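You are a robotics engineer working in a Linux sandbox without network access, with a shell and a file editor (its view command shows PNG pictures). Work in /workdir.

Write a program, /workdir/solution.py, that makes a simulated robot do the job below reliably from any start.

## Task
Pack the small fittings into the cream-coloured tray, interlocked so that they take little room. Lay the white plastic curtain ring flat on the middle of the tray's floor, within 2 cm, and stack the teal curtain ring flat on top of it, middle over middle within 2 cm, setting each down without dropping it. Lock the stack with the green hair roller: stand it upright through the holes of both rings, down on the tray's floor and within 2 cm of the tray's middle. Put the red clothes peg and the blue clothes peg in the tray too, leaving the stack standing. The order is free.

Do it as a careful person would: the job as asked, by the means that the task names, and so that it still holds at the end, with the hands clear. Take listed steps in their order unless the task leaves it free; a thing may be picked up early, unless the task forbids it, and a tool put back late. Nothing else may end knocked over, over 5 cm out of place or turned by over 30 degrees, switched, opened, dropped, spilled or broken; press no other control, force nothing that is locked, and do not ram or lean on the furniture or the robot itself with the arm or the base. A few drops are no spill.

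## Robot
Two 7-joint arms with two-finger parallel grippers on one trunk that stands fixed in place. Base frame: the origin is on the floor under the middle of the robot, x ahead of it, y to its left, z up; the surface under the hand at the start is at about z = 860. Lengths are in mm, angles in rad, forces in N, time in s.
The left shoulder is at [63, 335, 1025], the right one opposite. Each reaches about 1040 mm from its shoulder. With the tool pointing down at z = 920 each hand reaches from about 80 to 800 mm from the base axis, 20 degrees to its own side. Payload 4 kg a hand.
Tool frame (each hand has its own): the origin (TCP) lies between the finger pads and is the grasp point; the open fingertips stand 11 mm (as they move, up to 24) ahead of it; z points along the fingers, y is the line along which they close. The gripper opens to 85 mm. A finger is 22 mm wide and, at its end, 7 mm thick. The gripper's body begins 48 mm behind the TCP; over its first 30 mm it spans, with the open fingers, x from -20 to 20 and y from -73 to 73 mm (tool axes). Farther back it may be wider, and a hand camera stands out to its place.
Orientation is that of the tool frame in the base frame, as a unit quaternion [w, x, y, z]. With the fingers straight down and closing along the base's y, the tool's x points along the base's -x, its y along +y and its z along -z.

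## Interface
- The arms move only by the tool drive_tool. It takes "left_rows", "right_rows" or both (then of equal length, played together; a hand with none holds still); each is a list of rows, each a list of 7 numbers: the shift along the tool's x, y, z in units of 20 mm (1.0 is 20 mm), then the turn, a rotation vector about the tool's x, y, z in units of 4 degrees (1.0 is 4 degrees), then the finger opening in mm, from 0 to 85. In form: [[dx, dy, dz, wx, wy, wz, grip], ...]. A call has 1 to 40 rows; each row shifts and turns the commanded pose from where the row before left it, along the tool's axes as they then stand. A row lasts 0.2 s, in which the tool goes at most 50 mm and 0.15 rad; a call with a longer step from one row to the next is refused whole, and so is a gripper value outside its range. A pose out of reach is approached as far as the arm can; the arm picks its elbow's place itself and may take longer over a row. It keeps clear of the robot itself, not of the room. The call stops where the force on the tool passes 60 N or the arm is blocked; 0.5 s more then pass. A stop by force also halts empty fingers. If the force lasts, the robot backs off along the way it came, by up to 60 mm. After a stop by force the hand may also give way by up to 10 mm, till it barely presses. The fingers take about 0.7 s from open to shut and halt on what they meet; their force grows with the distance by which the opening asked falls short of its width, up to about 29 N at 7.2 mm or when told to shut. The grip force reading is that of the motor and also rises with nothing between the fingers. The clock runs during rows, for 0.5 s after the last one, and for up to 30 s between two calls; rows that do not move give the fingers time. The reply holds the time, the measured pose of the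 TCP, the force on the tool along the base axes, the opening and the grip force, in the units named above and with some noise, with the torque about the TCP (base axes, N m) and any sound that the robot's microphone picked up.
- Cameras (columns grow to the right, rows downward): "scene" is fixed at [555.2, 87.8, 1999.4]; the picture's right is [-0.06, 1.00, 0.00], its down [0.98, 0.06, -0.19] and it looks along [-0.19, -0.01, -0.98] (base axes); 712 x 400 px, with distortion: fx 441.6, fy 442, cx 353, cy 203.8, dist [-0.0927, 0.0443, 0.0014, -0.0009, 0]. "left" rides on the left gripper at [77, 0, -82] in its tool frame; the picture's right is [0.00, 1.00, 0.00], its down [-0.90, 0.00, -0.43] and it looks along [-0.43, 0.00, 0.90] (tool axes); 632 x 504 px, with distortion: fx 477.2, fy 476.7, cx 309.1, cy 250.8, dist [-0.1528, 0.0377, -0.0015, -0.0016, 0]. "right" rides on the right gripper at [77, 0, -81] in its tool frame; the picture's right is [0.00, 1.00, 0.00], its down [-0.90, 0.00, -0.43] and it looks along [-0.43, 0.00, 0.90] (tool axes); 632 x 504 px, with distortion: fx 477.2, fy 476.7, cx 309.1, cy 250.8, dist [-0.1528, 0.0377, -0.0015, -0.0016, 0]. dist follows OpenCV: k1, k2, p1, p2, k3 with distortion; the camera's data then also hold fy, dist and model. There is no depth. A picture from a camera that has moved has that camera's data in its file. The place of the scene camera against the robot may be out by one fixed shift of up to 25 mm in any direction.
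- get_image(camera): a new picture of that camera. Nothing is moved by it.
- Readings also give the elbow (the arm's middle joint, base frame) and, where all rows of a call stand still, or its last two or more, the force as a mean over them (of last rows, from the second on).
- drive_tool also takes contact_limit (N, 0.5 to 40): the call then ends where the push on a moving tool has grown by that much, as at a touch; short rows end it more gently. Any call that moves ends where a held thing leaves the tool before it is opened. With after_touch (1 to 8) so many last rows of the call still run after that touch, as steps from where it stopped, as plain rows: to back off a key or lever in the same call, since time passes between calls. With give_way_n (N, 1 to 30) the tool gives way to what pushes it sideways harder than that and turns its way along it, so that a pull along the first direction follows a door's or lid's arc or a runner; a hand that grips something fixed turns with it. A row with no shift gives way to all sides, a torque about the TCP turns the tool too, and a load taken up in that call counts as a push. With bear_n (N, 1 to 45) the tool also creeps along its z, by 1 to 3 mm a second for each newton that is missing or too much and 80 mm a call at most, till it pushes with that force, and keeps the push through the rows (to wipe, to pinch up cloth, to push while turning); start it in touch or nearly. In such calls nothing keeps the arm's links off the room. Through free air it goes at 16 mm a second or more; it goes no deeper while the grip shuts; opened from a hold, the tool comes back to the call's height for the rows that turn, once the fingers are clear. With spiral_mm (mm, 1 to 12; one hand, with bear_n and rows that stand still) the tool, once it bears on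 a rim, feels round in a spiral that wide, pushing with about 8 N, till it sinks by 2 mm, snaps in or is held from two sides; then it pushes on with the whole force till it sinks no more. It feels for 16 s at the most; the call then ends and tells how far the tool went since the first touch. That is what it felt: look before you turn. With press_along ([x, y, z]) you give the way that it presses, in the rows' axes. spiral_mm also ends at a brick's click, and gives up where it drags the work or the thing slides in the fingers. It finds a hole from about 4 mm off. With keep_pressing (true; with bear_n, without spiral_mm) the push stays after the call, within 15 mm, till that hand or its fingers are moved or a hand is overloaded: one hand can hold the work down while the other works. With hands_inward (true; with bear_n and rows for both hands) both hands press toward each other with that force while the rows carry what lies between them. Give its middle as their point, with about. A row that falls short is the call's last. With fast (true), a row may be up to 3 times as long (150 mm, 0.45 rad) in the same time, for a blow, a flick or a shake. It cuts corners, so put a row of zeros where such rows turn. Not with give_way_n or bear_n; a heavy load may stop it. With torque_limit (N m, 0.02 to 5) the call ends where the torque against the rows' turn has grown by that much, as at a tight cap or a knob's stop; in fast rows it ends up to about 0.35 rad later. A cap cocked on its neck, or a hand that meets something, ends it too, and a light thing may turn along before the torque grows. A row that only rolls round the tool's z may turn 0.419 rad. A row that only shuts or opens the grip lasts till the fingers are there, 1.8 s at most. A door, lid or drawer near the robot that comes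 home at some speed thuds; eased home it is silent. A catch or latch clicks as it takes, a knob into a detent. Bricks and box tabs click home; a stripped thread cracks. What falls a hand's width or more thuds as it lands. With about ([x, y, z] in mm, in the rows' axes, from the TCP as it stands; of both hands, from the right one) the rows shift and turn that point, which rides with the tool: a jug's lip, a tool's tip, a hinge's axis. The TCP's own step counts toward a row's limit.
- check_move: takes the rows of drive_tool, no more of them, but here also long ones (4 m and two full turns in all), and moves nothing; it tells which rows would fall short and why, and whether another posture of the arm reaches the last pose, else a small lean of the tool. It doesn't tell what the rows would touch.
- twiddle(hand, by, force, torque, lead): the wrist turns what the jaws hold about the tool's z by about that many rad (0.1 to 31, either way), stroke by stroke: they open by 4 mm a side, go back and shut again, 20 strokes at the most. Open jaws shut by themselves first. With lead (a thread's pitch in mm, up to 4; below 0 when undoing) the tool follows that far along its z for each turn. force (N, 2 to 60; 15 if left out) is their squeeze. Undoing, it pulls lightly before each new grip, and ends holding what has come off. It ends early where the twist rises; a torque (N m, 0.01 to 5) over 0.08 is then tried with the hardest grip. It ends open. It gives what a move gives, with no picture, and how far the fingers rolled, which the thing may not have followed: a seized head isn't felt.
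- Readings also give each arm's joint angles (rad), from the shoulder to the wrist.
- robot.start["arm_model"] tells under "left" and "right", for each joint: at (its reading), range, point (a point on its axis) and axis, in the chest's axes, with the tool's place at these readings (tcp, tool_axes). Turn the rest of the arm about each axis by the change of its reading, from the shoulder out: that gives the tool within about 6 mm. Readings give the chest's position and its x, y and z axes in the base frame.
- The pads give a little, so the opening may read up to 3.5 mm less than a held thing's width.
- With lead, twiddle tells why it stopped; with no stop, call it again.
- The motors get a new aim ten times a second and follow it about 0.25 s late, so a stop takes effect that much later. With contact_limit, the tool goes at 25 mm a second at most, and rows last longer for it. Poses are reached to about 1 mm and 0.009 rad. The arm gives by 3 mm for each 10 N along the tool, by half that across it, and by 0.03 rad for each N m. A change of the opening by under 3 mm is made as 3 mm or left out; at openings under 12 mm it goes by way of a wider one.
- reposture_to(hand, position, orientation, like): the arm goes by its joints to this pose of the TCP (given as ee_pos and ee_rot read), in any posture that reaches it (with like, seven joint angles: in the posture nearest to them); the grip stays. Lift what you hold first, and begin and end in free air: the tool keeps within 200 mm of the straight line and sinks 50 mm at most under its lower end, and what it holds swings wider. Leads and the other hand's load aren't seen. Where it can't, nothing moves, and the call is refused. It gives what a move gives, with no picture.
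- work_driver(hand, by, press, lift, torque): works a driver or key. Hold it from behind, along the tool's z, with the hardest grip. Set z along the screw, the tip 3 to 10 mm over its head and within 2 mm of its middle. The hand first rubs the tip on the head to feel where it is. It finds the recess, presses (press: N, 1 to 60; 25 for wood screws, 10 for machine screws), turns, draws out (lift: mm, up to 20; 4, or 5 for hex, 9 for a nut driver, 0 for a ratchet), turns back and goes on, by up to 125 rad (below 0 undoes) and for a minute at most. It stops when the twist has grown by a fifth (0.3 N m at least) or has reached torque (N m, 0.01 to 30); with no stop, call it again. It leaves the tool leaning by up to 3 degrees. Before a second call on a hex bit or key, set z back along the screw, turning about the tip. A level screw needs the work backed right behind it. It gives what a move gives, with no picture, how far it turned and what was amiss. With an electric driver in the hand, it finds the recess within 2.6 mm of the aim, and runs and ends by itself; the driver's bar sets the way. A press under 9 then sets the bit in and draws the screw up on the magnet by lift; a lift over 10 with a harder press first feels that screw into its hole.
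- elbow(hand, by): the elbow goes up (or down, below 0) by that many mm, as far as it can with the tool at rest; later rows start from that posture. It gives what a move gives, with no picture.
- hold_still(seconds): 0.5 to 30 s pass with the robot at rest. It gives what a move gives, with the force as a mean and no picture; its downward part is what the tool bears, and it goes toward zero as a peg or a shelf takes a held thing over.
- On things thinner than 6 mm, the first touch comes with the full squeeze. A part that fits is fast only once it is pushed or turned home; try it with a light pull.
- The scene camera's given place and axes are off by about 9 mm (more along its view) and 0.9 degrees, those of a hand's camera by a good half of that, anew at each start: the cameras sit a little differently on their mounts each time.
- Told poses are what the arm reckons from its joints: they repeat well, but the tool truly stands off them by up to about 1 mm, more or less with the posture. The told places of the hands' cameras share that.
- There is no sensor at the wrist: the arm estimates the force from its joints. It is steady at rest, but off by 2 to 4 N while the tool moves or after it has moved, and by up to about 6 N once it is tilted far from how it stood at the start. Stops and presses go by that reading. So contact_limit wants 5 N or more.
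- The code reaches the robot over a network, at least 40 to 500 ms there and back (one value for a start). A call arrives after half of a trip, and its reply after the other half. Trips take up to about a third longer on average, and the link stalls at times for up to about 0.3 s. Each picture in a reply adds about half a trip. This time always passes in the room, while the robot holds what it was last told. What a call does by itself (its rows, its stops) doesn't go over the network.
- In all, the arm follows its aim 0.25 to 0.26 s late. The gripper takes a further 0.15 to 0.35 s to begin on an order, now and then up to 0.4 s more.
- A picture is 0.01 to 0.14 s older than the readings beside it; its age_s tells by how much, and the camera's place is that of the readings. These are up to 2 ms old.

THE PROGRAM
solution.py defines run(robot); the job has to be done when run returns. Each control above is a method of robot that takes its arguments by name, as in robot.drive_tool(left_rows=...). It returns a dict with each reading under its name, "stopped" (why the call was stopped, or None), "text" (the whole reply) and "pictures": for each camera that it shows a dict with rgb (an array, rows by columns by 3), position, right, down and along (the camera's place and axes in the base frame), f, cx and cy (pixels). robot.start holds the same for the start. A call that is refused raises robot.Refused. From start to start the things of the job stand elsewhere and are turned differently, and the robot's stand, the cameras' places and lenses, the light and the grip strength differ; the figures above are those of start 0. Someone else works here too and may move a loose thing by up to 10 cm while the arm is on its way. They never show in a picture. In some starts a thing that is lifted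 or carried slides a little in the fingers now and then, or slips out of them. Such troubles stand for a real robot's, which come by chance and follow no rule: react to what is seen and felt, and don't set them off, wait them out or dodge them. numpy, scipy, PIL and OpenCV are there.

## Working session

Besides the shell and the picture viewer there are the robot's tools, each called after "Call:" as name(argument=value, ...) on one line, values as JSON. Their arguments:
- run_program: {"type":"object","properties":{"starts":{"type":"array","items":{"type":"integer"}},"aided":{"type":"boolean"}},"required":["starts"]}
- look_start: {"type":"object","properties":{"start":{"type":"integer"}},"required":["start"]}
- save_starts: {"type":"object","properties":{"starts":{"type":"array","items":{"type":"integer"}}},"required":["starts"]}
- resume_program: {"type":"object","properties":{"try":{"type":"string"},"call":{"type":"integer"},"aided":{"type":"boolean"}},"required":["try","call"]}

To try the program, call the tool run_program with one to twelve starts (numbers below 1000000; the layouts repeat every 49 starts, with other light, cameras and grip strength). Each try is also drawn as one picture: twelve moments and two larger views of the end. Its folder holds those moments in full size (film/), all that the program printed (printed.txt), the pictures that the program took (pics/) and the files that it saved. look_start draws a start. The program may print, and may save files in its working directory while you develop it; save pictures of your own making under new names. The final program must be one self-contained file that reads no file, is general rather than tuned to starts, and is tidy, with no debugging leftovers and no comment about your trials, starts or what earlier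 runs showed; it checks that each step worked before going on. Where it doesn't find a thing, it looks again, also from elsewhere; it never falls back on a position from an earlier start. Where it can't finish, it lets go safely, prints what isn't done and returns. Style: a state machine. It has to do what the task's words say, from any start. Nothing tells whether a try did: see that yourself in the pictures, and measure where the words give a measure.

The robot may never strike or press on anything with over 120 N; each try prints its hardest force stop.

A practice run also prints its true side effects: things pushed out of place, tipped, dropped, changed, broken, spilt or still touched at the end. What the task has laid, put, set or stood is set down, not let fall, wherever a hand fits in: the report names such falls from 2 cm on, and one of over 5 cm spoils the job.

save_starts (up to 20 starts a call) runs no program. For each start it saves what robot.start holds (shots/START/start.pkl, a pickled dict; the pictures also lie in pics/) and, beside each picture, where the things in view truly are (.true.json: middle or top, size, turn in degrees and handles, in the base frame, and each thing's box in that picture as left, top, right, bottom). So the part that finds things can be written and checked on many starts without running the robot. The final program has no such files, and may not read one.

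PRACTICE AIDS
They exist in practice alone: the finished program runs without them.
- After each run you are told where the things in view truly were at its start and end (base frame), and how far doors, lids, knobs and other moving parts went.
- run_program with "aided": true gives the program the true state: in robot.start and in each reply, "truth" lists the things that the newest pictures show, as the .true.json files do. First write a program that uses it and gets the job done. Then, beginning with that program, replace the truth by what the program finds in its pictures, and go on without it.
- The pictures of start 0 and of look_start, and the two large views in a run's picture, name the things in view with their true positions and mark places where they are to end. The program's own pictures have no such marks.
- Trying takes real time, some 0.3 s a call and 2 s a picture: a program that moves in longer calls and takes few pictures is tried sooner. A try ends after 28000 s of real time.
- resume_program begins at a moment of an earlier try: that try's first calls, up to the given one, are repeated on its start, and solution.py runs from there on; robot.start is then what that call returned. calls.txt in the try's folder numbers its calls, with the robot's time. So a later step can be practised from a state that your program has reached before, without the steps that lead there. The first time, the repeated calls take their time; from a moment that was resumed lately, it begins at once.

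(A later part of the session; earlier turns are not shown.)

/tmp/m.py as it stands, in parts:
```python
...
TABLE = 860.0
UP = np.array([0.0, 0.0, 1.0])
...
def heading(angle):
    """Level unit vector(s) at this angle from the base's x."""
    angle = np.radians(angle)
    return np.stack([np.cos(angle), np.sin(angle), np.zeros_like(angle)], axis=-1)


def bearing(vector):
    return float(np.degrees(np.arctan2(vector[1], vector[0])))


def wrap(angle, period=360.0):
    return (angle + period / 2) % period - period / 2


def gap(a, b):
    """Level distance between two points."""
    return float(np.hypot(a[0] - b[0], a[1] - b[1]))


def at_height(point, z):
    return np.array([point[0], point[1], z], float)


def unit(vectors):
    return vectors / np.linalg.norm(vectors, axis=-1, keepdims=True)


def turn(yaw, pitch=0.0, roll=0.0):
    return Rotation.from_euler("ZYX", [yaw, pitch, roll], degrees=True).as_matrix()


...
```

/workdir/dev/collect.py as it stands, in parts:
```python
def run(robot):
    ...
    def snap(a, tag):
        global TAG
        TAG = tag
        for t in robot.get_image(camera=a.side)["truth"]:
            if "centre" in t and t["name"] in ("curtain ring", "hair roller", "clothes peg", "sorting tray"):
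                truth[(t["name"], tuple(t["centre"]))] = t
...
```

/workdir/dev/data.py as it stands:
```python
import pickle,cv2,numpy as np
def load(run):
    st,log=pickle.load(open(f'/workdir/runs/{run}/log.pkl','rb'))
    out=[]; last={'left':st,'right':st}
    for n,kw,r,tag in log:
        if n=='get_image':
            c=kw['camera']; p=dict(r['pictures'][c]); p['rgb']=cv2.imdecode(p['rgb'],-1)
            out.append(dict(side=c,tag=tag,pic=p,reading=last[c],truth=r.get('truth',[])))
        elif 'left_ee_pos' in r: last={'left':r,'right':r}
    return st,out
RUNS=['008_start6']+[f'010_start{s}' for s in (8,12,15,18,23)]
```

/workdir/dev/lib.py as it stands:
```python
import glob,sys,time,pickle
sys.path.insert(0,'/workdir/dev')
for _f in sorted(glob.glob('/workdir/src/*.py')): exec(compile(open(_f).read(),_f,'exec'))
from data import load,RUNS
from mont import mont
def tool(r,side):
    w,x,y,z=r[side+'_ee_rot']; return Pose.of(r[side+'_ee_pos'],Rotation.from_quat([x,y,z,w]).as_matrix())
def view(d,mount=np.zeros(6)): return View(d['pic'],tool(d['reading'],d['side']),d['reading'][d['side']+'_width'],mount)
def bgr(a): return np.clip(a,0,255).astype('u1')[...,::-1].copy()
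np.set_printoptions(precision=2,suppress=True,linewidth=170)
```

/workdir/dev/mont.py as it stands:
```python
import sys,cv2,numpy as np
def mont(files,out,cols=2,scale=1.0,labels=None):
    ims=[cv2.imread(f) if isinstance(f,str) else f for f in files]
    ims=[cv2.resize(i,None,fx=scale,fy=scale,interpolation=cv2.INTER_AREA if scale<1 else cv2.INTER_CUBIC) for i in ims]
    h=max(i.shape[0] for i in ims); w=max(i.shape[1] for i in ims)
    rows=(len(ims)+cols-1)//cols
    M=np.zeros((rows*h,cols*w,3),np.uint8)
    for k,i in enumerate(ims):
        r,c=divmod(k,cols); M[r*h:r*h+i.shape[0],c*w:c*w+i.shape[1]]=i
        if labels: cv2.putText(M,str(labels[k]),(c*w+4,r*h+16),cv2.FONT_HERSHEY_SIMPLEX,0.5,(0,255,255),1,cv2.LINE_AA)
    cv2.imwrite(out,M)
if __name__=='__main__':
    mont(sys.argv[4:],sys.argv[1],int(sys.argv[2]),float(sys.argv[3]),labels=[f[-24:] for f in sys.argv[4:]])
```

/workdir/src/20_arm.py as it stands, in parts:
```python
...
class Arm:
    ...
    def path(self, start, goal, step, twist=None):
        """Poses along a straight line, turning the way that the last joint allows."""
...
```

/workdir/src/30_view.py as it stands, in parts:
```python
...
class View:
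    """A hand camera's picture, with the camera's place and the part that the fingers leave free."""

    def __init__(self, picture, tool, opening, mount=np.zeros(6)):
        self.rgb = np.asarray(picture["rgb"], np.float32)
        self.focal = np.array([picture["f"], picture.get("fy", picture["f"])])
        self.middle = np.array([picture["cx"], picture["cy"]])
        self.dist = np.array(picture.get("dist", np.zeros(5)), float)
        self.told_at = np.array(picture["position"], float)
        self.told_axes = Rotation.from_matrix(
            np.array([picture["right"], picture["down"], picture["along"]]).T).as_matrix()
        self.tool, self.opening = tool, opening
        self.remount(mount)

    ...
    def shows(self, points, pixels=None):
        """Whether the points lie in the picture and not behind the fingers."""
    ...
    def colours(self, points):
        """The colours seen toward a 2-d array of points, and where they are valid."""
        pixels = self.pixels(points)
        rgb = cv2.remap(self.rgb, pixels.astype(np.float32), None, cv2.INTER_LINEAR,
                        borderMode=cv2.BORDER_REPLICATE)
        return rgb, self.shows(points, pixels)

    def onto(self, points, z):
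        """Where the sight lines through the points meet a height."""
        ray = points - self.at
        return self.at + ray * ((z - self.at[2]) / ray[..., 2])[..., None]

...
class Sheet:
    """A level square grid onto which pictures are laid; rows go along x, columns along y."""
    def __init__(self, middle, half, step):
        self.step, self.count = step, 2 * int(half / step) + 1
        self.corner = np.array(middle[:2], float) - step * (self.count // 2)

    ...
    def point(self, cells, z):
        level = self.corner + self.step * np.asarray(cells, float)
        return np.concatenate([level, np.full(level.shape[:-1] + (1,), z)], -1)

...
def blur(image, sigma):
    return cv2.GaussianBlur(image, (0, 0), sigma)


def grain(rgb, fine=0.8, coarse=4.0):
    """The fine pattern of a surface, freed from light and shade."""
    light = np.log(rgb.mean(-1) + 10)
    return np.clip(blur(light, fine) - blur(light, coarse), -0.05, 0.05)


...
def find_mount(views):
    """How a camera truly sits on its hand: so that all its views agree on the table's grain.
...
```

View /workdir/view/a.png

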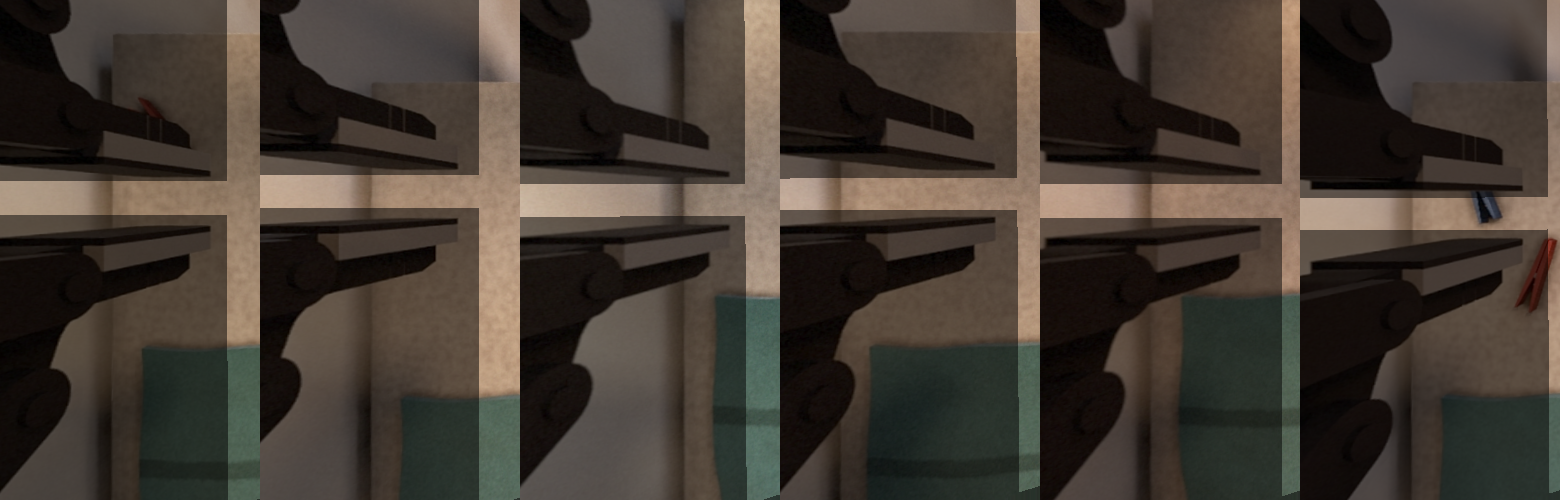

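```bash
cd /workdir
python3 - <<'E'
s=open('src/30_view.py').read()
s=s.replace('''    def __init__(self, picture, tool, opening, mount=np.zeros(6)):
        self.rgb = np.asarray(picture["rgb"], np.float32)
''','''    def __init__(self, picture, tool, opening, mount, table_colour):
        self.rgb = np.asarray(picture["rgb"], np.float32) + 8
        self.table_colour = table_colour
''')
s=s.replace('''        """The colours seen toward a 2-d array of points, and where they are valid."""''','''        """The colours toward a 2-d array of points, as multiples of the table's, and where they are valid."""''')
s=s.replace("return rgb, self.shows(points, pixels)","return rgb / self.table_colour, self.shows(points, pixels)")
s=s.replace("light = np.log(rgb.mean(-1) + 10)","light = np.log(rgb.mean(-1))")
s+='''

def find_table_colour(views):
    """The colour that most of the table has in a camera's pictures."""
    seen = []
    for view in views:
        rgb, valid = view.colours(Sheet(view.spot(), 130, 4.0).points(TABLE))
        seen.append(rgb[valid] * view.table_colour)
    logs = np.log(np.concatenate(seen))
    light = logs.mean(-1, keepdims=True)
    return np.exp(np.median(logs - light, axis=0) + np.median(light)).astype(np.float32)
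'''
open('src/30_view.py','w').write(s)
s=open('dev/lib.py').read()
s=s.replace("def view(d,mount=np.zeros(6)): return View(d['pic'],tool(d['reading'],d['side']),d['reading'][d['side']+'_width'],mount)",
"""def view(d,mount=np.zeros(6),col=np.ones(3,'f4')): return View(d['pic'],tool(d['reading'],d['side']),d['reading'][d['side']+'_width'],mount,col)
def calibrated(run):
    import os
    st,o=load(run); f=f'/workdir/runs/{run}/cal.pkl'
    if not os.path.exists(f):
        C={}
        for side in ('left','right'):
            V=[view(d) for d in o if d['side']==side][:4]
            C[side]=(find_mount(V)[0],find_table_colour(V))
        pickle.dump(C,open(f,'wb'))
    C=pickle.load(open(f,'rb'))
    for d in o: d['view']=view(d,*C[d['side']])
    return o
def show(c): return bgr(255*np.clip(c*[.7,.56,.42],0,1)**.8)""")
open('dev/lib.py','w').write(s)
E
cat > src/40_find.py <<'E'


# ---------------------------------------------------------------- finding the things

WHITE, TEAL, ROLLER, RED, BLUE = "white ring", "teal ring", "hair roller", "red peg", "blue peg"
RINGS, PEGS = (WHITE, TEAL), (RED, BLUE)

# Each colour as log(green / red) and log(blue / green) against the table's, and its tolerance.
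TINTS = {WHITE: (0.09, 0.16, 0.11), TEAL: (0.52, 0.06, 0.2), ROLLER: (0.28, -0.21, 0.17),
         RED: (-0.95, -0.07, 0.45), BLUE: (0.33, 0.45, 0.24)}
RING_RADIUS, RING_TUBE, RING_HEIGHT, RING_FACETS = 20.7, 6.0, 12.0, 14
ROLLER_RADIUS, ROLLER_BORE, ROLLER_HEIGHT, ROLLER_FACETS = 13.8, 7.4, 62.0, 16
PEG_LENGTH, PEG_HEIGHT = 72.0, 12.0
TRAY_RIM, TRAY_HALF, TRAY_FLOOR = TABLE + 45, np.array([82.0, 97.0]), TABLE + 4


@dataclass(frozen=True)
class Thing:
    """A thing as seen: its middle and its heading (a peg's nose, a corner of a ring or the roller)."""
    name: str
    at: np.ndarray
    yaw: float = 0.0
    score: float = 0.0
    fallen: bool = False


def tints(rgb):
    """Greenness, blueness and lightness."""
    red, green, blue = np.moveaxis(np.log(rgb), -1, 0)
    return green - red, blue - green, (red + green + blue) / 3


def off_colour(rgb, name):
    """How far colours are from a thing's own, in units of its tolerance."""
    green, blue, _ = tints(rgb)
    return np.hypot(green - TINTS[name][0], blue - TINTS[name][1]) / TINTS[name][2]


def around(image, radius, count=16):
    """For each cell, the image's values at points on a circle round it."""
    pad = int(radius) + 1
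    padded = np.pad(image, pad)
    steps = np.rint(radius * heading(np.arange(count) * 360 / count)[:, :2]).astype(int) + pad
    return np.array([padded[i:i + image.shape[0], j:j + image.shape[1]] for i, j in steps])


def summits(scores, least, apart):
    cells = np.argwhere((scores > least) & (scores == ndimage.maximum_filter(scores, apart)))
    return sorted(map(tuple, cells), key=lambda cell: -scores[cell])[:4]


def spot_rings(view, sheet, name, z):
    """Bands of the ring's size and colour that stand out both inward and outward."""
    rgb, seen = view.colours(sheet.points(z))
    rgb = blur(rgb, 1.2 / sheet.step)
    green, blue, light = tints(rgb)
    feature = green if name == TEAL else 0.5 * light + blue
    inner, band, outer = (around(feature, r / sheet.step) for r in (10.0, RING_RADIUS, 31.5))
    contrast = np.minimum(band - outer, band - inner + 0.15) * around(seen, 31.5 / sheet.step)
    scores = np.sort(contrast, axis=0)[4] + 0.3 * contrast.mean(0)
    coloured = around(off_colour(rgb, name) < 1, RING_RADIUS / sheet.step).mean(0) > 0.55
    return [Thing(name, sheet.point(cell, z), score=float(scores[cell]))
            for cell in summits(scores * coloured, 0.14, 15)]


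def spot_standing_rollers(view, sheet, top):
    """Green discs of the roller's size with a black bore."""
    rgb, seen = view.colours(sheet.points(top))
    light = blur(tints(rgb)[2], 0.8 / sheet.step)
    face = (ROLLER_RADIUS + ROLLER_BORE) / 2 / sheet.step
    contrast = np.sort(around(light, face), axis=0)[2] - around(light, 4.5 / sheet.step).max(0)
    coloured = around((off_colour(blur(rgb, 0.8 / sheet.step), ROLLER) < 1) & seen, face).mean(0) > 0.7
    return [Thing(ROLLER, sheet.point(cell, top - ROLLER_HEIGHT / 2), score=float(contrast[cell]))
            for cell in summits(contrast * coloured, 0.5, 15)]


def spot_long_things(view, sheet, name, z, lengths, widths):
    """Patches of a thing's colour and size, headed toward their narrower end."""
    rgb, seen = view.colours(sheet.points(z))
    patch = (off_colour(blur(rgb, 0.7 / sheet.step), name) < 1) & seen
    patch = ndimage.binary_closing(ndimage.binary_opening(patch), iterations=int(2.5 / sheet.step))
    labels, _ = ndimage.label(patch)
    cut = np.unique(labels[~ndimage.binary_erosion(seen, iterations=3)])
    things = []
    for label in np.flatnonzero(np.bincount(labels.ravel()) * sheet.step ** 2 > 400):
        if label == 0 or label in cut:
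            continue
        points = sheet.point(np.argwhere(labels == label), z)
        middle = points.mean(0)
        way = np.linalg.eigh(np.cov(points.T))[1][:, -1]
        along, across = (points - middle) @ way, (points - middle) @ np.cross(UP, way)
        ends, sides = np.percentile(along, [0.5, 99.5]), np.percentile(across, [1, 99])
        if lengths[0] < np.ptp(ends) < lengths[1] and widths[0] < np.ptp(sides) < widths[1]:
            taper = np.corrcoef(along, np.abs(across))[0, 1]
            things.append(Thing(name, middle + way * ends.mean(), bearing(-np.sign(taper) * way), abs(taper)))
    return things


def spot(view, name, middle, half, base=TABLE):
    """Whatever looks like the named thing in a square round a point, lying at a height."""
    sheet = Sheet(middle, half, 1.5 if half > 100 else 0.75)
    if name in RINGS:
        return spot_rings(view, sheet, name, base + RING_HEIGHT / 2)
    if name in PEGS:
        return spot_long_things(view, sheet, name, base + PEG_HEIGHT / 2 + 1, (62, 88), (9, 30))
    return spot_standing_rollers(view, sheet, base + ROLLER_HEIGHT) or \
        [replace(lying, fallen=True)
         for lying in spot_long_things(view, sheet, name, base + 12, (55, 82), (20, 36))]


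# Outlines are traced along lines that cross them, and fitted with a circle.

ANGLES = np.arange(0.0, 360.0, 1.5)
FEATURES = {WHITE: lambda rgb: rgb[..., 2] - 0.8 * rgb[..., 0],
            TEAL: lambda rgb: rgb[..., 1] - rgb[..., 0],
            ROLLER: lambda rgb: -rgb.mean(-1),
            "bore": lambda rgb: -rgb.mean(-1)}


def trace(view, feature, middle, radius, tube, reach):
    """How far outside the outline of a level hoop the edge lies, all round.

    Returns the outward directions, the distances and the edges' strengths."""
    spine = middle + radius * heading(ANGLES)
    outward = unit(np.cross(spine - view.at, heading(ANGLES + 90)))
    offsets = np.linspace(-reach, reach, 41)
    rgb, seen = view.colours(spine[:, None] + outward[:, None] * (tube + offsets)[:, None])
    pixel = np.linalg.norm(middle - view.at) / view.focal[0]
    fall = -ndimage.gaussian_filter(feature(rgb), (1.0, pixel * 20 / reach), (0, 1), mode=("wrap", "nearest"))
    strength = fall.max(1)
    weights = np.maximum(fall - 0.6 * strength[:, None], 0) * (np.abs(offsets - offsets[fall.argmax(1), None]) < 4 * pixel)
    return outward, weights @ offsets / (weights.sum(1) + 1e-9), np.maximum(strength, 0) * seen.all(1)


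@dataclass(frozen=True)
class Circle:
    middle: np.ndarray
    corner: float
    swell: float
    share: float


def fit_circle(views, feature, middle, radius, tube=0.0, facets=0, arc=True, reaches=(4.0, 2.0, 1.5)):
    """Fit a round outline; its height too where there are several views.

    A faceted outline also gives the bearing of one of its corners.  The share tells
    how much of the whole outline was found where the fit has it."""
    middle, swell, free = np.array(middle, float), 0.0, 3 if len(views) > 1 else 2
    ripple = np.tile(heading(facets * ANGLES)[:, :2] * bool(facets), (len(views), 1))
    for reach in reaches:
        outward, distance, strength = map(np.concatenate, zip(
            *(trace(view, feature, middle, radius + swell, tube, reach) for view in views)))
        strength *= np.tile(np.broadcast_to(arc, ANGLES.shape), len(views))
        sure = np.minimum(strength / (np.percentile(strength, 80) + 1e-9), 1) ** 2
        design = np.c_[outward[:, :free], np.ones(len(outward)), ripple]
        weights = sure
        for scale in (0.5 * reach, 0.25 * reach, 0.12 * reach, 0.12 * reach):
            weighted = design.T * weights
            change = np.linalg.solve(weighted @ design + 1e-3 * np.eye(free + 3), weighted @ distance)
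            error = distance - design @ change
            weights = sure / (1 + (error / scale) ** 2)
        middle[:free] += change[:free]
        swell += change[free]
    share = float(np.mean((np.abs(error) < 0.5) & (sure > 0.1)))
    return Circle(middle, bearing(change[-2:]) / max(facets, 1), float(swell), share)


def find_seam(view, ring):
    """The corner of a ring's outline at which its dark moulding seam lies, and how clearly."""
    lifts = np.radians(np.linspace(0, 75, 8))[:, None, None]
    angles = np.arange(0.0, 360.0, 0.5)
    skin = ring.middle + (RING_RADIUS + RING_TUBE * np.cos(lifts)) * heading(angles) + RING_TUBE * np.sin(lifts) * UP
    rgb, seen = view.colours(skin)
    light = ndimage.gaussian_filter1d(tints(rgb)[2], 1.2, mode="wrap")
    dip = (np.minimum(np.roll(light, 8, 1), np.roll(light, -8, 1)) - light) * seen
    dip = ndimage.maximum_filter1d(np.sort(dip, axis=0)[-4:].mean(0), 11, mode="wrap")
    corners = (ring.corner + np.arange(RING_FACETS) * 360 / RING_FACETS) % 360
    depths = dip[(corners * 2).astype(int) % len(angles)]
    return float(corners[depths.argmax()]), float(np.diff(np.sort(depths))[-1])


def measure(views, thing):
    """Measure a ring or a standing roller exactly; None where its outline isn't there."""
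    if thing.name in RINGS:
        ring = fit_circle(views, FEATURES[thing.name], thing.at, RING_RADIUS, RING_TUBE, RING_FACETS)
        if ring.share < 0.4 or abs(ring.swell) > 1.5:
            return None
        return replace(thing, at=ring.middle, yaw=find_seam(views[-1], ring)[0])
    bore = fit_circle(views, FEATURES["bore"], thing.at + UP * ROLLER_HEIGHT / 2, ROLLER_BORE)
    if bore.share < 0.6 or abs(bore.swell) > 1.2:
        return None
    rim = fit_circle(views[-1:], FEATURES[ROLLER], bore.middle, ROLLER_RADIUS, 0, ROLLER_FACETS, reaches=(1.2,))
    return replace(thing, at=bore.middle - UP * ROLLER_HEIGHT / 2, yaw=rim.corner)
E
cat > /tmp/t2.py <<'E'
from lib import *
from collections import defaultdict
def kind(t,o):
    for d in o:
        v=d['view']; c=np.array(t['centre'])
        if t['name']=='hair roller': return ROLLER
        P=(at_height(c,870)+21*heading(np.arange(0,360,10.)) if 'ring' in t['name'] else at_height(c,871)+np.linspace(5,30,12)[:,None]*heading(t['yaw']+0.)+1.5*heading(t['yaw']+90.))
        rgb,ok=v.colours(P[None])
        if ok.all():
            g=np.median(tints(rgb)[0]); return (TEAL if g>.3 else WHITE) if 'ring' in t['name'] else (RED if g<-.3 else BLUE)
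t0=time.time()
for run in RUNS:
    o=calibrated(run); T={}
    for d in o:
        for t in d['truth']:
            if t['name'] in('curtain ring','hair roller','clothes peg'): T[tuple(t['centre'])]=t
    T={kind(t,o):t for t in T.values()}
    S=defaultdict(list); F=[]
    for d in o:
        v=d['view']
        for n in TINTS:
            t=T.get(n); found=False
            for th in spot(v,n,v.spot(),330):
                if t and gap(th.at,t['centre'])<8: S[n].append((th.score,gap(th.at,t['centre']),abs(wrap(th.yaw-t['yaw'])) if n in PEGS else th.fallen)); found=True
                else: F.append((n,th.at[:2].round(),round(th.score,2),th.fallen))
            if t and not found and v.shows(np.array(t['centre'])+42*heading(np.arange(0,360,20.))+UP*30*(n==ROLLER)).all(): print('   miss',n,d['tag'][:2])
    print(run,{n:(len(s),np.min(s,0)[0].round(2).item(),np.max(s,0)[1:].round(1).tolist()) for n,s in S.items()}); print('   false',F)
print(time.time()-t0)
E
dev/py /tmp/t2.py
```

```text
008_start6 {'white ring': (13, 0.46, [3.2, 0.0]), 'blue peg': (12, 0.43, [5.4, 1.4]), 'hair roller': (5, 1.24, [1.8, 0.0])}
   false []
   miss blue peg ('close', 'clothes peg')
010_start8 {'teal ring': (8, 0.64, [2.7, 0.0]), 'hair roller': (7, 1.43, [1.9, 0.0]), 'white ring': (8, 0.52, [2.1, 0.0]), 'red peg': (5, 0.34, [5.0, 0.7]), 'blue peg': (5, 0.34, [4.0, 1.5])}
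   false [('blue peg', array([ 246., -152.]), np.float64(0.03), False)]
010_start12 {'teal ring': (1, 0.76, [0.2, 0.0]), 'white ring': (13, 0.34, [4.6, 0.0]), 'blue peg': (10, 0.34, [5.7, 1.3]), 'red peg': (5, 0.36, [5.5, 0.4]), 'hair roller': (7, 1.25, [1.6, 0.0])}
   false []
010_start15 {'teal ring': (9, 0.52, [3.5, 0.0]), 'hair roller': (10, 1.17, [2.6, 0.0]), 'white ring': (10, 0.37, [4.0, 0.0]), 'blue peg': (9, 0.37, [7.4, 1.6]), 'red peg': (8, 0.34, [4.2, 0.4])}
   false []
   miss blue peg ('look', 'clothes peg')
   miss blue peg ('look', 'clothes peg')
010_start18 {'teal ring': (8, 0.64, [2.8, 0.0]), 'hair roller': (9, 1.47, [1.8, 0.0]), 'white ring': (8, 0.45, [2.5, 0.0]), 'red peg': (7, 0.36, [5.2, 1.7]), 'blue peg': (6, 0.37, [6.1, 1.9])}
   false [('blue peg', array([ 171., -362.]), np.float64(0.46), False)]
010_start23 {'hair roller': (8, 1.27, [2.3, 0.0]), 'teal ring': (6, 0.55, [2.6, 0.0]), 'white ring': (12, 0.52, [4.0, 0.0]), 'red peg': (2, 0.28, [4.9, 0.5])}
   false []
65.2504506111145
```

```bash
cd /workdir && cat > /tmp/t2.py <<'E'
from lib import *
ims=[]
for run in ('010_start8','010_start18'):
    o=calibrated(run)
    for d in o:
        if d['tag'][0] in('look','close','near') and d['tag'][1]=='clothes peg':
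            v=d['view']; c=np.array(d['tag'][2])
            if spot(v,RED,c,60): continue
            rgb,seen=v.colours(Sheet(c,60,.75).points(867)); m=off_colour(blur(rgb,1),BLUE)
            ims.append(np.vstack([show(rgb),bgr(np.repeat(((m<1)*255*seen+60*~seen)[...,None],3,-1))])); print(len(spot(v,BLUE,c,60)),len(spot(v,BLUE,c,330)),end='; ')
mont(ims,'view/a.png',10,1.15)
E
dev/py /tmp/t2.py
cat > /tmp/t3.py <<'E'
from lib import *
for run in RUNS:
    o=calibrated(run); groups={}
    for d in o:
        if d['tag']!='survey' and d['tag'][1] in('curtain ring','hair roller'): groups.setdefault(d['tag'][1:],{}).setdefault(d['tag'][0],[]).append(d)
    for (n,c),g in groups.items():
        c=np.array(c); t=[t for d in g['look'] for t in d['truth'] if t['name']==n and gap(t['centre'],c)<2][0]
        th=[x for nm in ((ROLLER,) if 'roller' in n else RINGS) for d in g['look'] for x in spot(d['view'],nm,c,50)]
        if not th: print('none'); continue
        th=th[0]; line=f'{run[4:]:8s}{th.name:12s}'
        for k in g:
            V=[d['view'] for d in g[k]]; m=measure(V,th)
            if m is None: line+=' NONE'; continue
            if th.name in RINGS:
                r=fit_circle(V,FEATURES[th.name],th.at,RING_RADIUS,RING_TUBE,14); extra=f'sw{r.swell:.2f} sh{r.share:.2f} n{find_seam(V[-1],r)[1]:.2f} y{wrap(m.yaw-t["yaw"]):.1f}'
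            else:
                r=fit_circle(V,FEATURES['bore'],th.at+31*UP,ROLLER_BORE); extra=f'sw{r.swell:.2f} sh{r.share:.2f} y{wrap(m.yaw-t["yaw"],22.5):.1f}'
            line+=f' | {(m.at-c)[:3 if k=="look" else 2].round(1)} {extra}'
        print(line)
E
dev/py /tmp/t3.py
```

```text
0 0; 1 1; 1 1; 1 1; 1 1; 1 1; 0 1; 0 0; 1 1; 1 1; 1 1; 0 0; 1 1; start6  white ring   | [ 1.  -0.4 -1.4] sw-0.11 sh0.98 n0.64 y0.1 | [0.6 0.4] sw-0.21 sh0.98 n1.10 y0.4 | [0.9 0.6] sw-0.21 sh0.97 n1.14 y0.0
start6  hair roller  | [ 0.7 -1.3  0.9] sw-0.12 sh1.00 y-0.2 | [ 1.3 -1. ] sw-0.00 sh0.81 y-0.5 | [ 0.8 -0.8] sw0.02 sh1.00 y-0.1
start8  white ring   | [ 0.6 -0.4  0.1] sw-0.24 sh0.95 n0.44 y0.4 | [ 0.8 -0.3] sw-0.15 sh0.99 n0.67 y0.2 | [ 1.1 -0.4] sw-0.10 sh0.98 n1.39 y0.5
start8  teal ring    | [-0.5  0.3 -0.3] sw-0.79 sh0.99 n0.69 y0.8 | [-0.8  0.2] sw-0.41 sh0.92 n0.95 y-0.2 | [-0.7  0.2] sw-0.39 sh0.80 n0.73 y-0.0
start8  hair roller  | [-0.3 -0.1 -0.5] sw-0.15 sh1.00 y-0.3 | [-0.7 -0.1] sw-0.06 sh0.86 y-0.9 | [-0.8 -0.1] sw-0.04 sh1.00 y-0.6
start12 white ring   | [ 0.3  0.7 -1.8] sw-0.24 sh0.99 n0.26 y-0.1 | [-0.2  0.8] sw-0.31 sh0.99 n0.44 y0.2 | [-0.   0.9] sw-0.32 sh0.94 n0.47 y0.2
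start12 hair roller  | [ 0.   0.2 -1.7] sw-0.14 sh1.00 y-0.2 | [-0.3 -0. ] sw-0.08 sh0.80 y-0.2 | [-0.6 -0.3] sw-0.08 sh1.00 y0.0
start15 white ring   | [-0.1 -1.3 -0.7] sw-0.17 sh0.97 n0.69 y0.5 | [-0.1 -0.9] sw-0.13 sh0.99 n0.89 y0.5 | [ 0.1 -0.9] sw-0.10 sh0.99 n1.29 y0.2
start15 teal ring    | [-1.   1.  -0.2] sw-0.91 sh1.00 n0.39 y0.4 | [-0.9  0.8] sw-0.64 sh0.92 n0.76 y-0.5 | [-1.3  1. ] sw-0.74 sh0.76 n0.28 y-1.0
start15 hair roller  | [-0.7  0.9 -0.1] sw-0.26 sh1.00 y0.0 | [-0.5  1.2] sw-0.08 sh0.72 y0.8 | [-0.9  0.8] sw-0.06 sh1.00 y-0.5
start18 white ring   | [ 0.1 -1.4 -1.7] sw-0.10 sh0.95 n0.33 y-0.7 | [-0.  -0.8] sw-0.15 sh0.99 n0.41 y-0.3 | [ 0.1 -0.7] sw-0.17 sh0.93 n0.19 y-0.1
start18 teal ring    | [-0.7  0.   1.6] sw-0.95 sh1.00 n0.33 y0.0 | [-0.6  0.7] sw-0.39 sh0.87 n0.80 y-0.3 | [-0.6  0.7] sw-0.36 sh0.78 n0.89 y-0.0
start18 hair roller  | [-0.1  0.3 -0.1] sw-0.27 sh1.00 y1.3 | [-0.2  0.8] sw-0.08 sh0.81 y0.3 | [-0.9  0.8] sw-0.07 sh1.00 y0.2
start23 white ring   | [-0.1 -0.8 -0.5] sw-0.19 sh0.97 n1.00 y0.1 | [-0.2 -0.6] sw-0.22 sh0.99 n0.91 y-0.1 | [-0.1 -0.5] sw-0.15 sh0.98 n1.27 y-0.0
start23 hair roller  | [-0.5  0.4 -0.4] sw-0.30 sh1.00 y-1.3 | [-0.6  0.4] sw-0.17 sh0.84 y0.1 | [-0.7 -0. ] sw-0.14 sh1.00 y-0.6
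```

View /workdir/view/a.png

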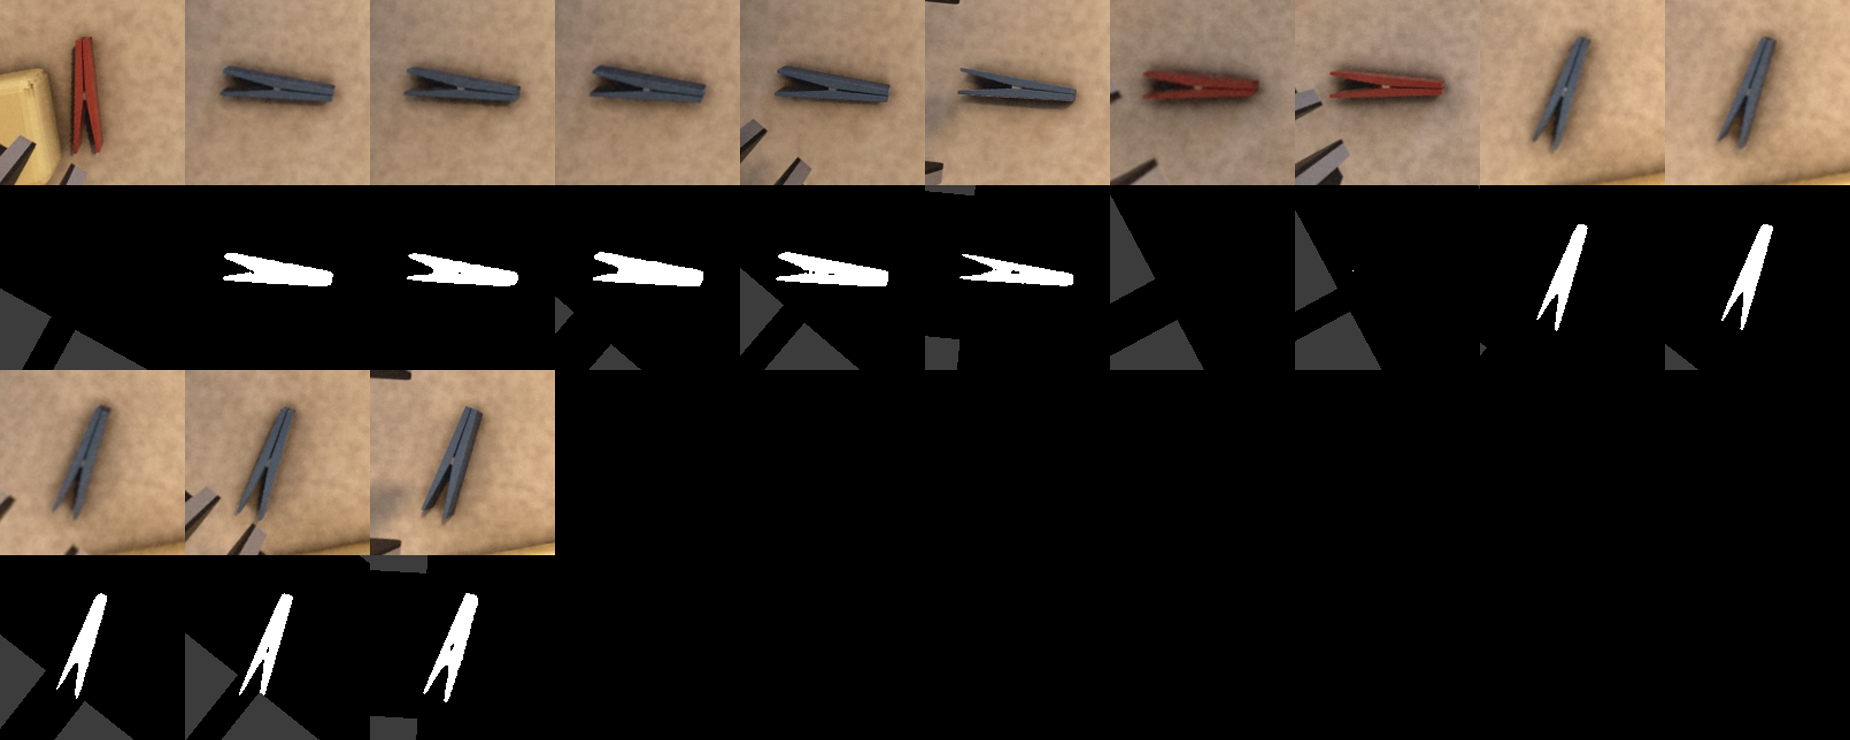

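```bash
cd /workdir && python3 - <<'E'
s=open('src/40_find.py').read()
s=s.replace("ndimage.binary_closing(ndimage.binary_opening(patch), iterations=int(2.5 / sheet.step))","ndimage.binary_closing(patch, iterations=2)")
s=s.replace("sheet = Sheet(middle, half, 1.5 if half > 100 else 0.75)","sheet = Sheet(middle, half, 1.0)")
s+='''

# The tray is known by its light rim.

def tray_outline(middle, yaw):
    """Points along the straight parts of the rim, side by side."""
    steps = np.linspace(-0.85, 0.85, 40)
    ones = np.ones_like(steps)
    level = np.array([np.c_[ones, steps], np.c_[steps, ones], np.c_[-ones, steps], np.c_[steps, -ones]]) * TRAY_HALF
    return at_height(middle, TRAY_RIM) + level @ heading(np.array([yaw, yaw + 90.0]))


def rim_map(views, sheet):
    """How much like a thin light line at the rim's height, and like the tray's floor, each cell is."""
    lines, floors, counts = np.zeros((3, sheet.count, sheet.count), np.float32)
    for view in views:
        rgb, seen = view.colours(sheet.points(TRAY_RIM))
        green, blue, light = tints(blur(rgb, 1.6 / sheet.step))
        xx, yy, xy = (cv2.Sobel(light, -1, i, j) / (2 * sheet.step) ** 2 for i, j in ((2, 0), (0, 2), (1, 1)))
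        seen = ndimage.binary_erosion(seen, iterations=3)
        lines += seen * np.tanh(np.maximum(np.hypot((xx - yy) / 2, xy) - (xx + yy) / 2, 0) / 0.025)
        floors += seen * (np.hypot(green - 0.03, blue + 0.15) < 0.1)
        counts += seen
    return lines / np.maximum(counts, 1), floors / np.maximum(counts, 1), counts > 0


def fit_tray(views, tray):
    """Settle a guess onto the rim; None unless the rim is seen there on sides that cross."""
    sheet = Sheet(tray.at, 150, 1.0)
    lines, _, seen = rim_map(views, sheet)

    def along_rim(image, place):
        cells = sheet.cells(tray_outline(place, place[2]))
        return ndimage.map_coordinates(image, np.moveaxis(cells, -1, 0), order=1)

    place = np.r_[tray.at[:2], tray.yaw]
    for sigma in (2.5, 1.0):
        soft = blur(lines, sigma)
        place = minimize(lambda p: -along_rim(soft, p).sum(), place, method="Nelder-Mead", options={
            "initial_simplex": np.vstack([place, place + sigma * np.eye(3)]), "xatol": 0.05, "fatol": 0.05}).x
    visible = along_rim(seen.astype(np.float32), place) > 0.99
    found = (along_rim(lines, place) > 0.35) & visible
    sides = found.mean(1)
    if found.sum() < 0.75 * visible.sum() or min(sides[::2].max(), sides[1::2].max()) < 0.3:
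        return None
    return Thing("tray", at_height(place, TRAY_FLOOR), float(place[2]), float(found.mean()))


def find_tray(views, middle, half):
    """Search a square round a point for the tray."""
    sheet, stamp = Sheet(middle, half, 2.0), Sheet((0, 0), 130, 2.0)
    lines, floors, _ = rim_map(views, sheet)
    lines = blur(ndimage.maximum_filter(lines, 2), 0.8)
    guesses = []
    for yaw in np.arange(0.0, 180.0, 3.0):
        rim = np.zeros((stamp.count, stamp.count), np.float32)
        rim[tuple(np.rint(stamp.cells(tray_outline((0, 0), yaw))).astype(int).reshape(-1, 2).T)] = 1
        floor = (np.abs(stamp.points(0) @ turn(yaw))[..., :2] < TRAY_HALF - 6).all(-1).astype(np.float32)
        scores = sum(cv2.filter2D(image, -1, weight * kernel / kernel.sum(), borderType=cv2.BORDER_CONSTANT)
                     for image, kernel, weight in ((lines, rim, 1.0), (floors, floor, 0.5)))
        cell = np.unravel_index(scores.argmax(), scores.shape)
        guesses.append(Thing("tray", sheet.point(cell, TRAY_FLOOR), yaw, float(scores[cell])))
    best = max(guesses, key=lambda guess: guess.score)
    return fit_tray(views, best) if best.score > 0.6 else None


# What stands in the hands' way.

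def find_wall(first, second):
    """The y of the wall on the right: just past where two views cease to agree on the table's grain."""
    xs, ys = np.arange(270.0, 520.0), np.arange(-800.0, -440.0)
    points = np.stack(np.broadcast_arrays(xs, ys[:, None], TABLE), -1)
    (one, seen_one), (two, seen_two) = first.colours(points), second.colours(points)
    seen = seen_one & seen_two
    one, two = (np.sign(g - cv2.blur(g, (21, 1))) * seen for g in (grain(one), grain(two)))
    agreement = ndimage.uniform_filter1d((one * two).sum(1) / np.maximum(seen.sum(1), 60), 5)
    table = ndimage.binary_opening(agreement > 0.45 * np.percentile(agreement, 85), iterations=6)
    return float(ys[table.argmax()]) - 15 if table.any() else None


def relief(views, middle, half=230):
    """Points on what stands above the table, from views taken a little apart at one height.

    Also returns the points at which the table is bare."""
    sheet, first = Sheet(middle, half, 1.25), views[0]
    layers = []
    for view in views:
        rgb, seen = view.colours(sheet.points(TABLE))
        logs = np.log(rgb)
        layers.append(np.dstack([np.tanh((blur(logs, 0.7) - blur(logs, 4.0)) / 0.06), seen]).astype(np.float32))
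    drop = first.at[2] - TABLE
    slides = [(view.at - first.at)[:2] / sheet.step for view in views[1:]]
    stretches = np.arange(-1, 50) / np.linalg.norm(slides[0])
    costs = []
    for stretch in stretches:
        total, count = 0.0, 0.0
        for layer, (down, right) in zip(layers[1:], slides):
            moved = cv2.warpAffine(layer, np.array([[1, 0, right * stretch], [0, 1, down * stretch]]), layer.shape[:2])
            both = cv2.blur(moved[..., 3] * layers[0][..., 3], (9, 9)) > 0.999
            total = total + both * blur(np.abs(moved - layers[0])[..., :3].mean(-1), 2.0)
            count = count + both
        costs.append(np.where(count == len(slides), total / len(slides), np.nan))
    costs = np.array(costs, np.float32)
    usual = np.nansum(costs, 0) / np.maximum(np.isfinite(costs).sum(0), 1)
    costs[np.isnan(costs)] = 9
    best = costs.argmin(0)
    rivals = np.where(np.abs(np.arange(len(costs))[:, None, None] - best) > 2, costs, 9).min(0)
    sure = (costs.min(0) < np.minimum(0.6 * usual, 0.8 * rivals)) & (usual > 0.2) & (costs[1] < 9)
    heights = TABLE + drop * stretches[best] / (1 + stretches[best])
    steady = ndimage.maximum_filter(best, 3) - ndimage.minimum_filter(best, 3) <= 2
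    raised = ndimage.binary_opening(sure & steady & (best > 1), np.ones((2, 2)))
    points = first.onto(sheet.points(TABLE), heights)
    return points[raised], points[sure & (best <= 1)]
'''
open('src/40_find.py','w').write(s)
E
cat > /tmp/t2.py <<'E'
from lib import *
ims=[]
for run in RUNS:
    o=calibrated(run); t=[t for d in o for t in d['truth'] if t['name']=='sorting tray' and len(t['size'])==3][0]
    t0=time.time(); tr=find_tray([d['view'] for d in o if d['tag']=='survey'],(420,0),400); t0=time.time()-t0
    V=[d['view'] for d in o if d['tag'][:2]==('look','sorting tray')]
    out=[tr,find_tray(V,t['centre'],200)]+[fit_tray([v],Thing('tray',np.array(t['centre'])+3,t['yaw']+2)) for v in V]
    print(run,round(t0,1),[None if x is None else ((x.at-t['centre'])[:2].round(1).tolist(),round(wrap(x.yaw-t['yaw'],180),1),round(x.score,2)) for x in out])
    groups={}
    for d in o:
        if d['tag'][0]=='look': groups.setdefault(d['tag'],[]).append(d['view'])
    for k,V in groups.items():
        if len(ims)>=15 or (k[2][0]<500 and 'tray' not in k[1]) or (len(ims)>6 and 'tray' in k[1]): continue
        t0=time.time(); P,B=relief(V,V[0].spot()); t0=time.time()-t0
        sh=Sheet(V[0].spot(),190,1.0); im,ok=V[0].colours(sh.points(860)); im=show(im*(.6+.4*ok[...,None]))
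        for pts,col in((B,None),(P[np.argsort(P[:,2])],1)):
            c=np.rint(sh.cells(pts)).astype(int); m=((c>=0)&(c<sh.count)).all(1)
            if col: im[c[m,0],c[m,1]]=cv2.applyColorMap(np.clip((pts[m,2]-860)*2.55,0,255).astype('u1')[:,None],cv2.COLORMAP_JET)[:,0]
            else: im[c[m,0],c[m,1]]=im[c[m,0],c[m,1]]*.8+50
        ims.append(im)
print(t0)
mont(ims,'view/a.png',5,1)
E
dev/py /tmp/t2.py
```

```text
008_start6 1.2 [([0.6, -0.4], -0.3, 0.88), ([-0.6, -1.1], -0.2, 0.79), ([-0.2, -1.2], -0.4, 0.75), ([-0.9, -1.1], -0.3, 0.76), ([6.0, 3.7], -0.2, 0.52)]
010_start8 1.0 [([-0.5, -0.1], -0.1, 0.86), ([-2.3, -0.3], -0.4, 0.78), ([-2.4, -0.3], -0.5, 0.75), ([-2.6, -0.0], -0.4, 0.74), ([-2.5, -0.6], -0.7, 0.62)]
010_start12 1.1 [([-0.4, 1.0], 0.8, 0.66), ([-1.2, 0.4], 0.3, 0.78), ([-0.9, 0.8], 0.4, 0.73), ([-1.3, -0.1], 0.1, 0.73), ([4.3, 6.6], 0.2, 0.53)]
010_start15 0.9 [([-0.5, -0.6], -0.1, 0.74), ([-1.0, -0.6], -0.3, 0.75), ([-1.0, -0.3], -0.3, 0.73), ([-1.1, -0.5], -0.2, 0.71), ([-1.7, -0.6], -0.5, 0.57)]
010_start18 1.1 [([9.8, -0.2], -0.1, 0.49), ([-1.2, -0.5], -0.1, 0.72), ([-1.4, -0.3], 0.2, 0.68), ([-1.4, -0.8], -0.2, 0.68), ([-1.4, -0.4], 0.2, 0.57)]
010_start23 1.1 [([-0.5, -0.3], -0.1, 0.89), ([-0.9, 0.2], -0.2, 0.72), ([-1.1, 0.5], -0.1, 0.69), ([-0.8, -0.0], -0.3, 0.68), ([-1.3, 0.5], -0.0, 0.55)]
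0.622978925704956
```

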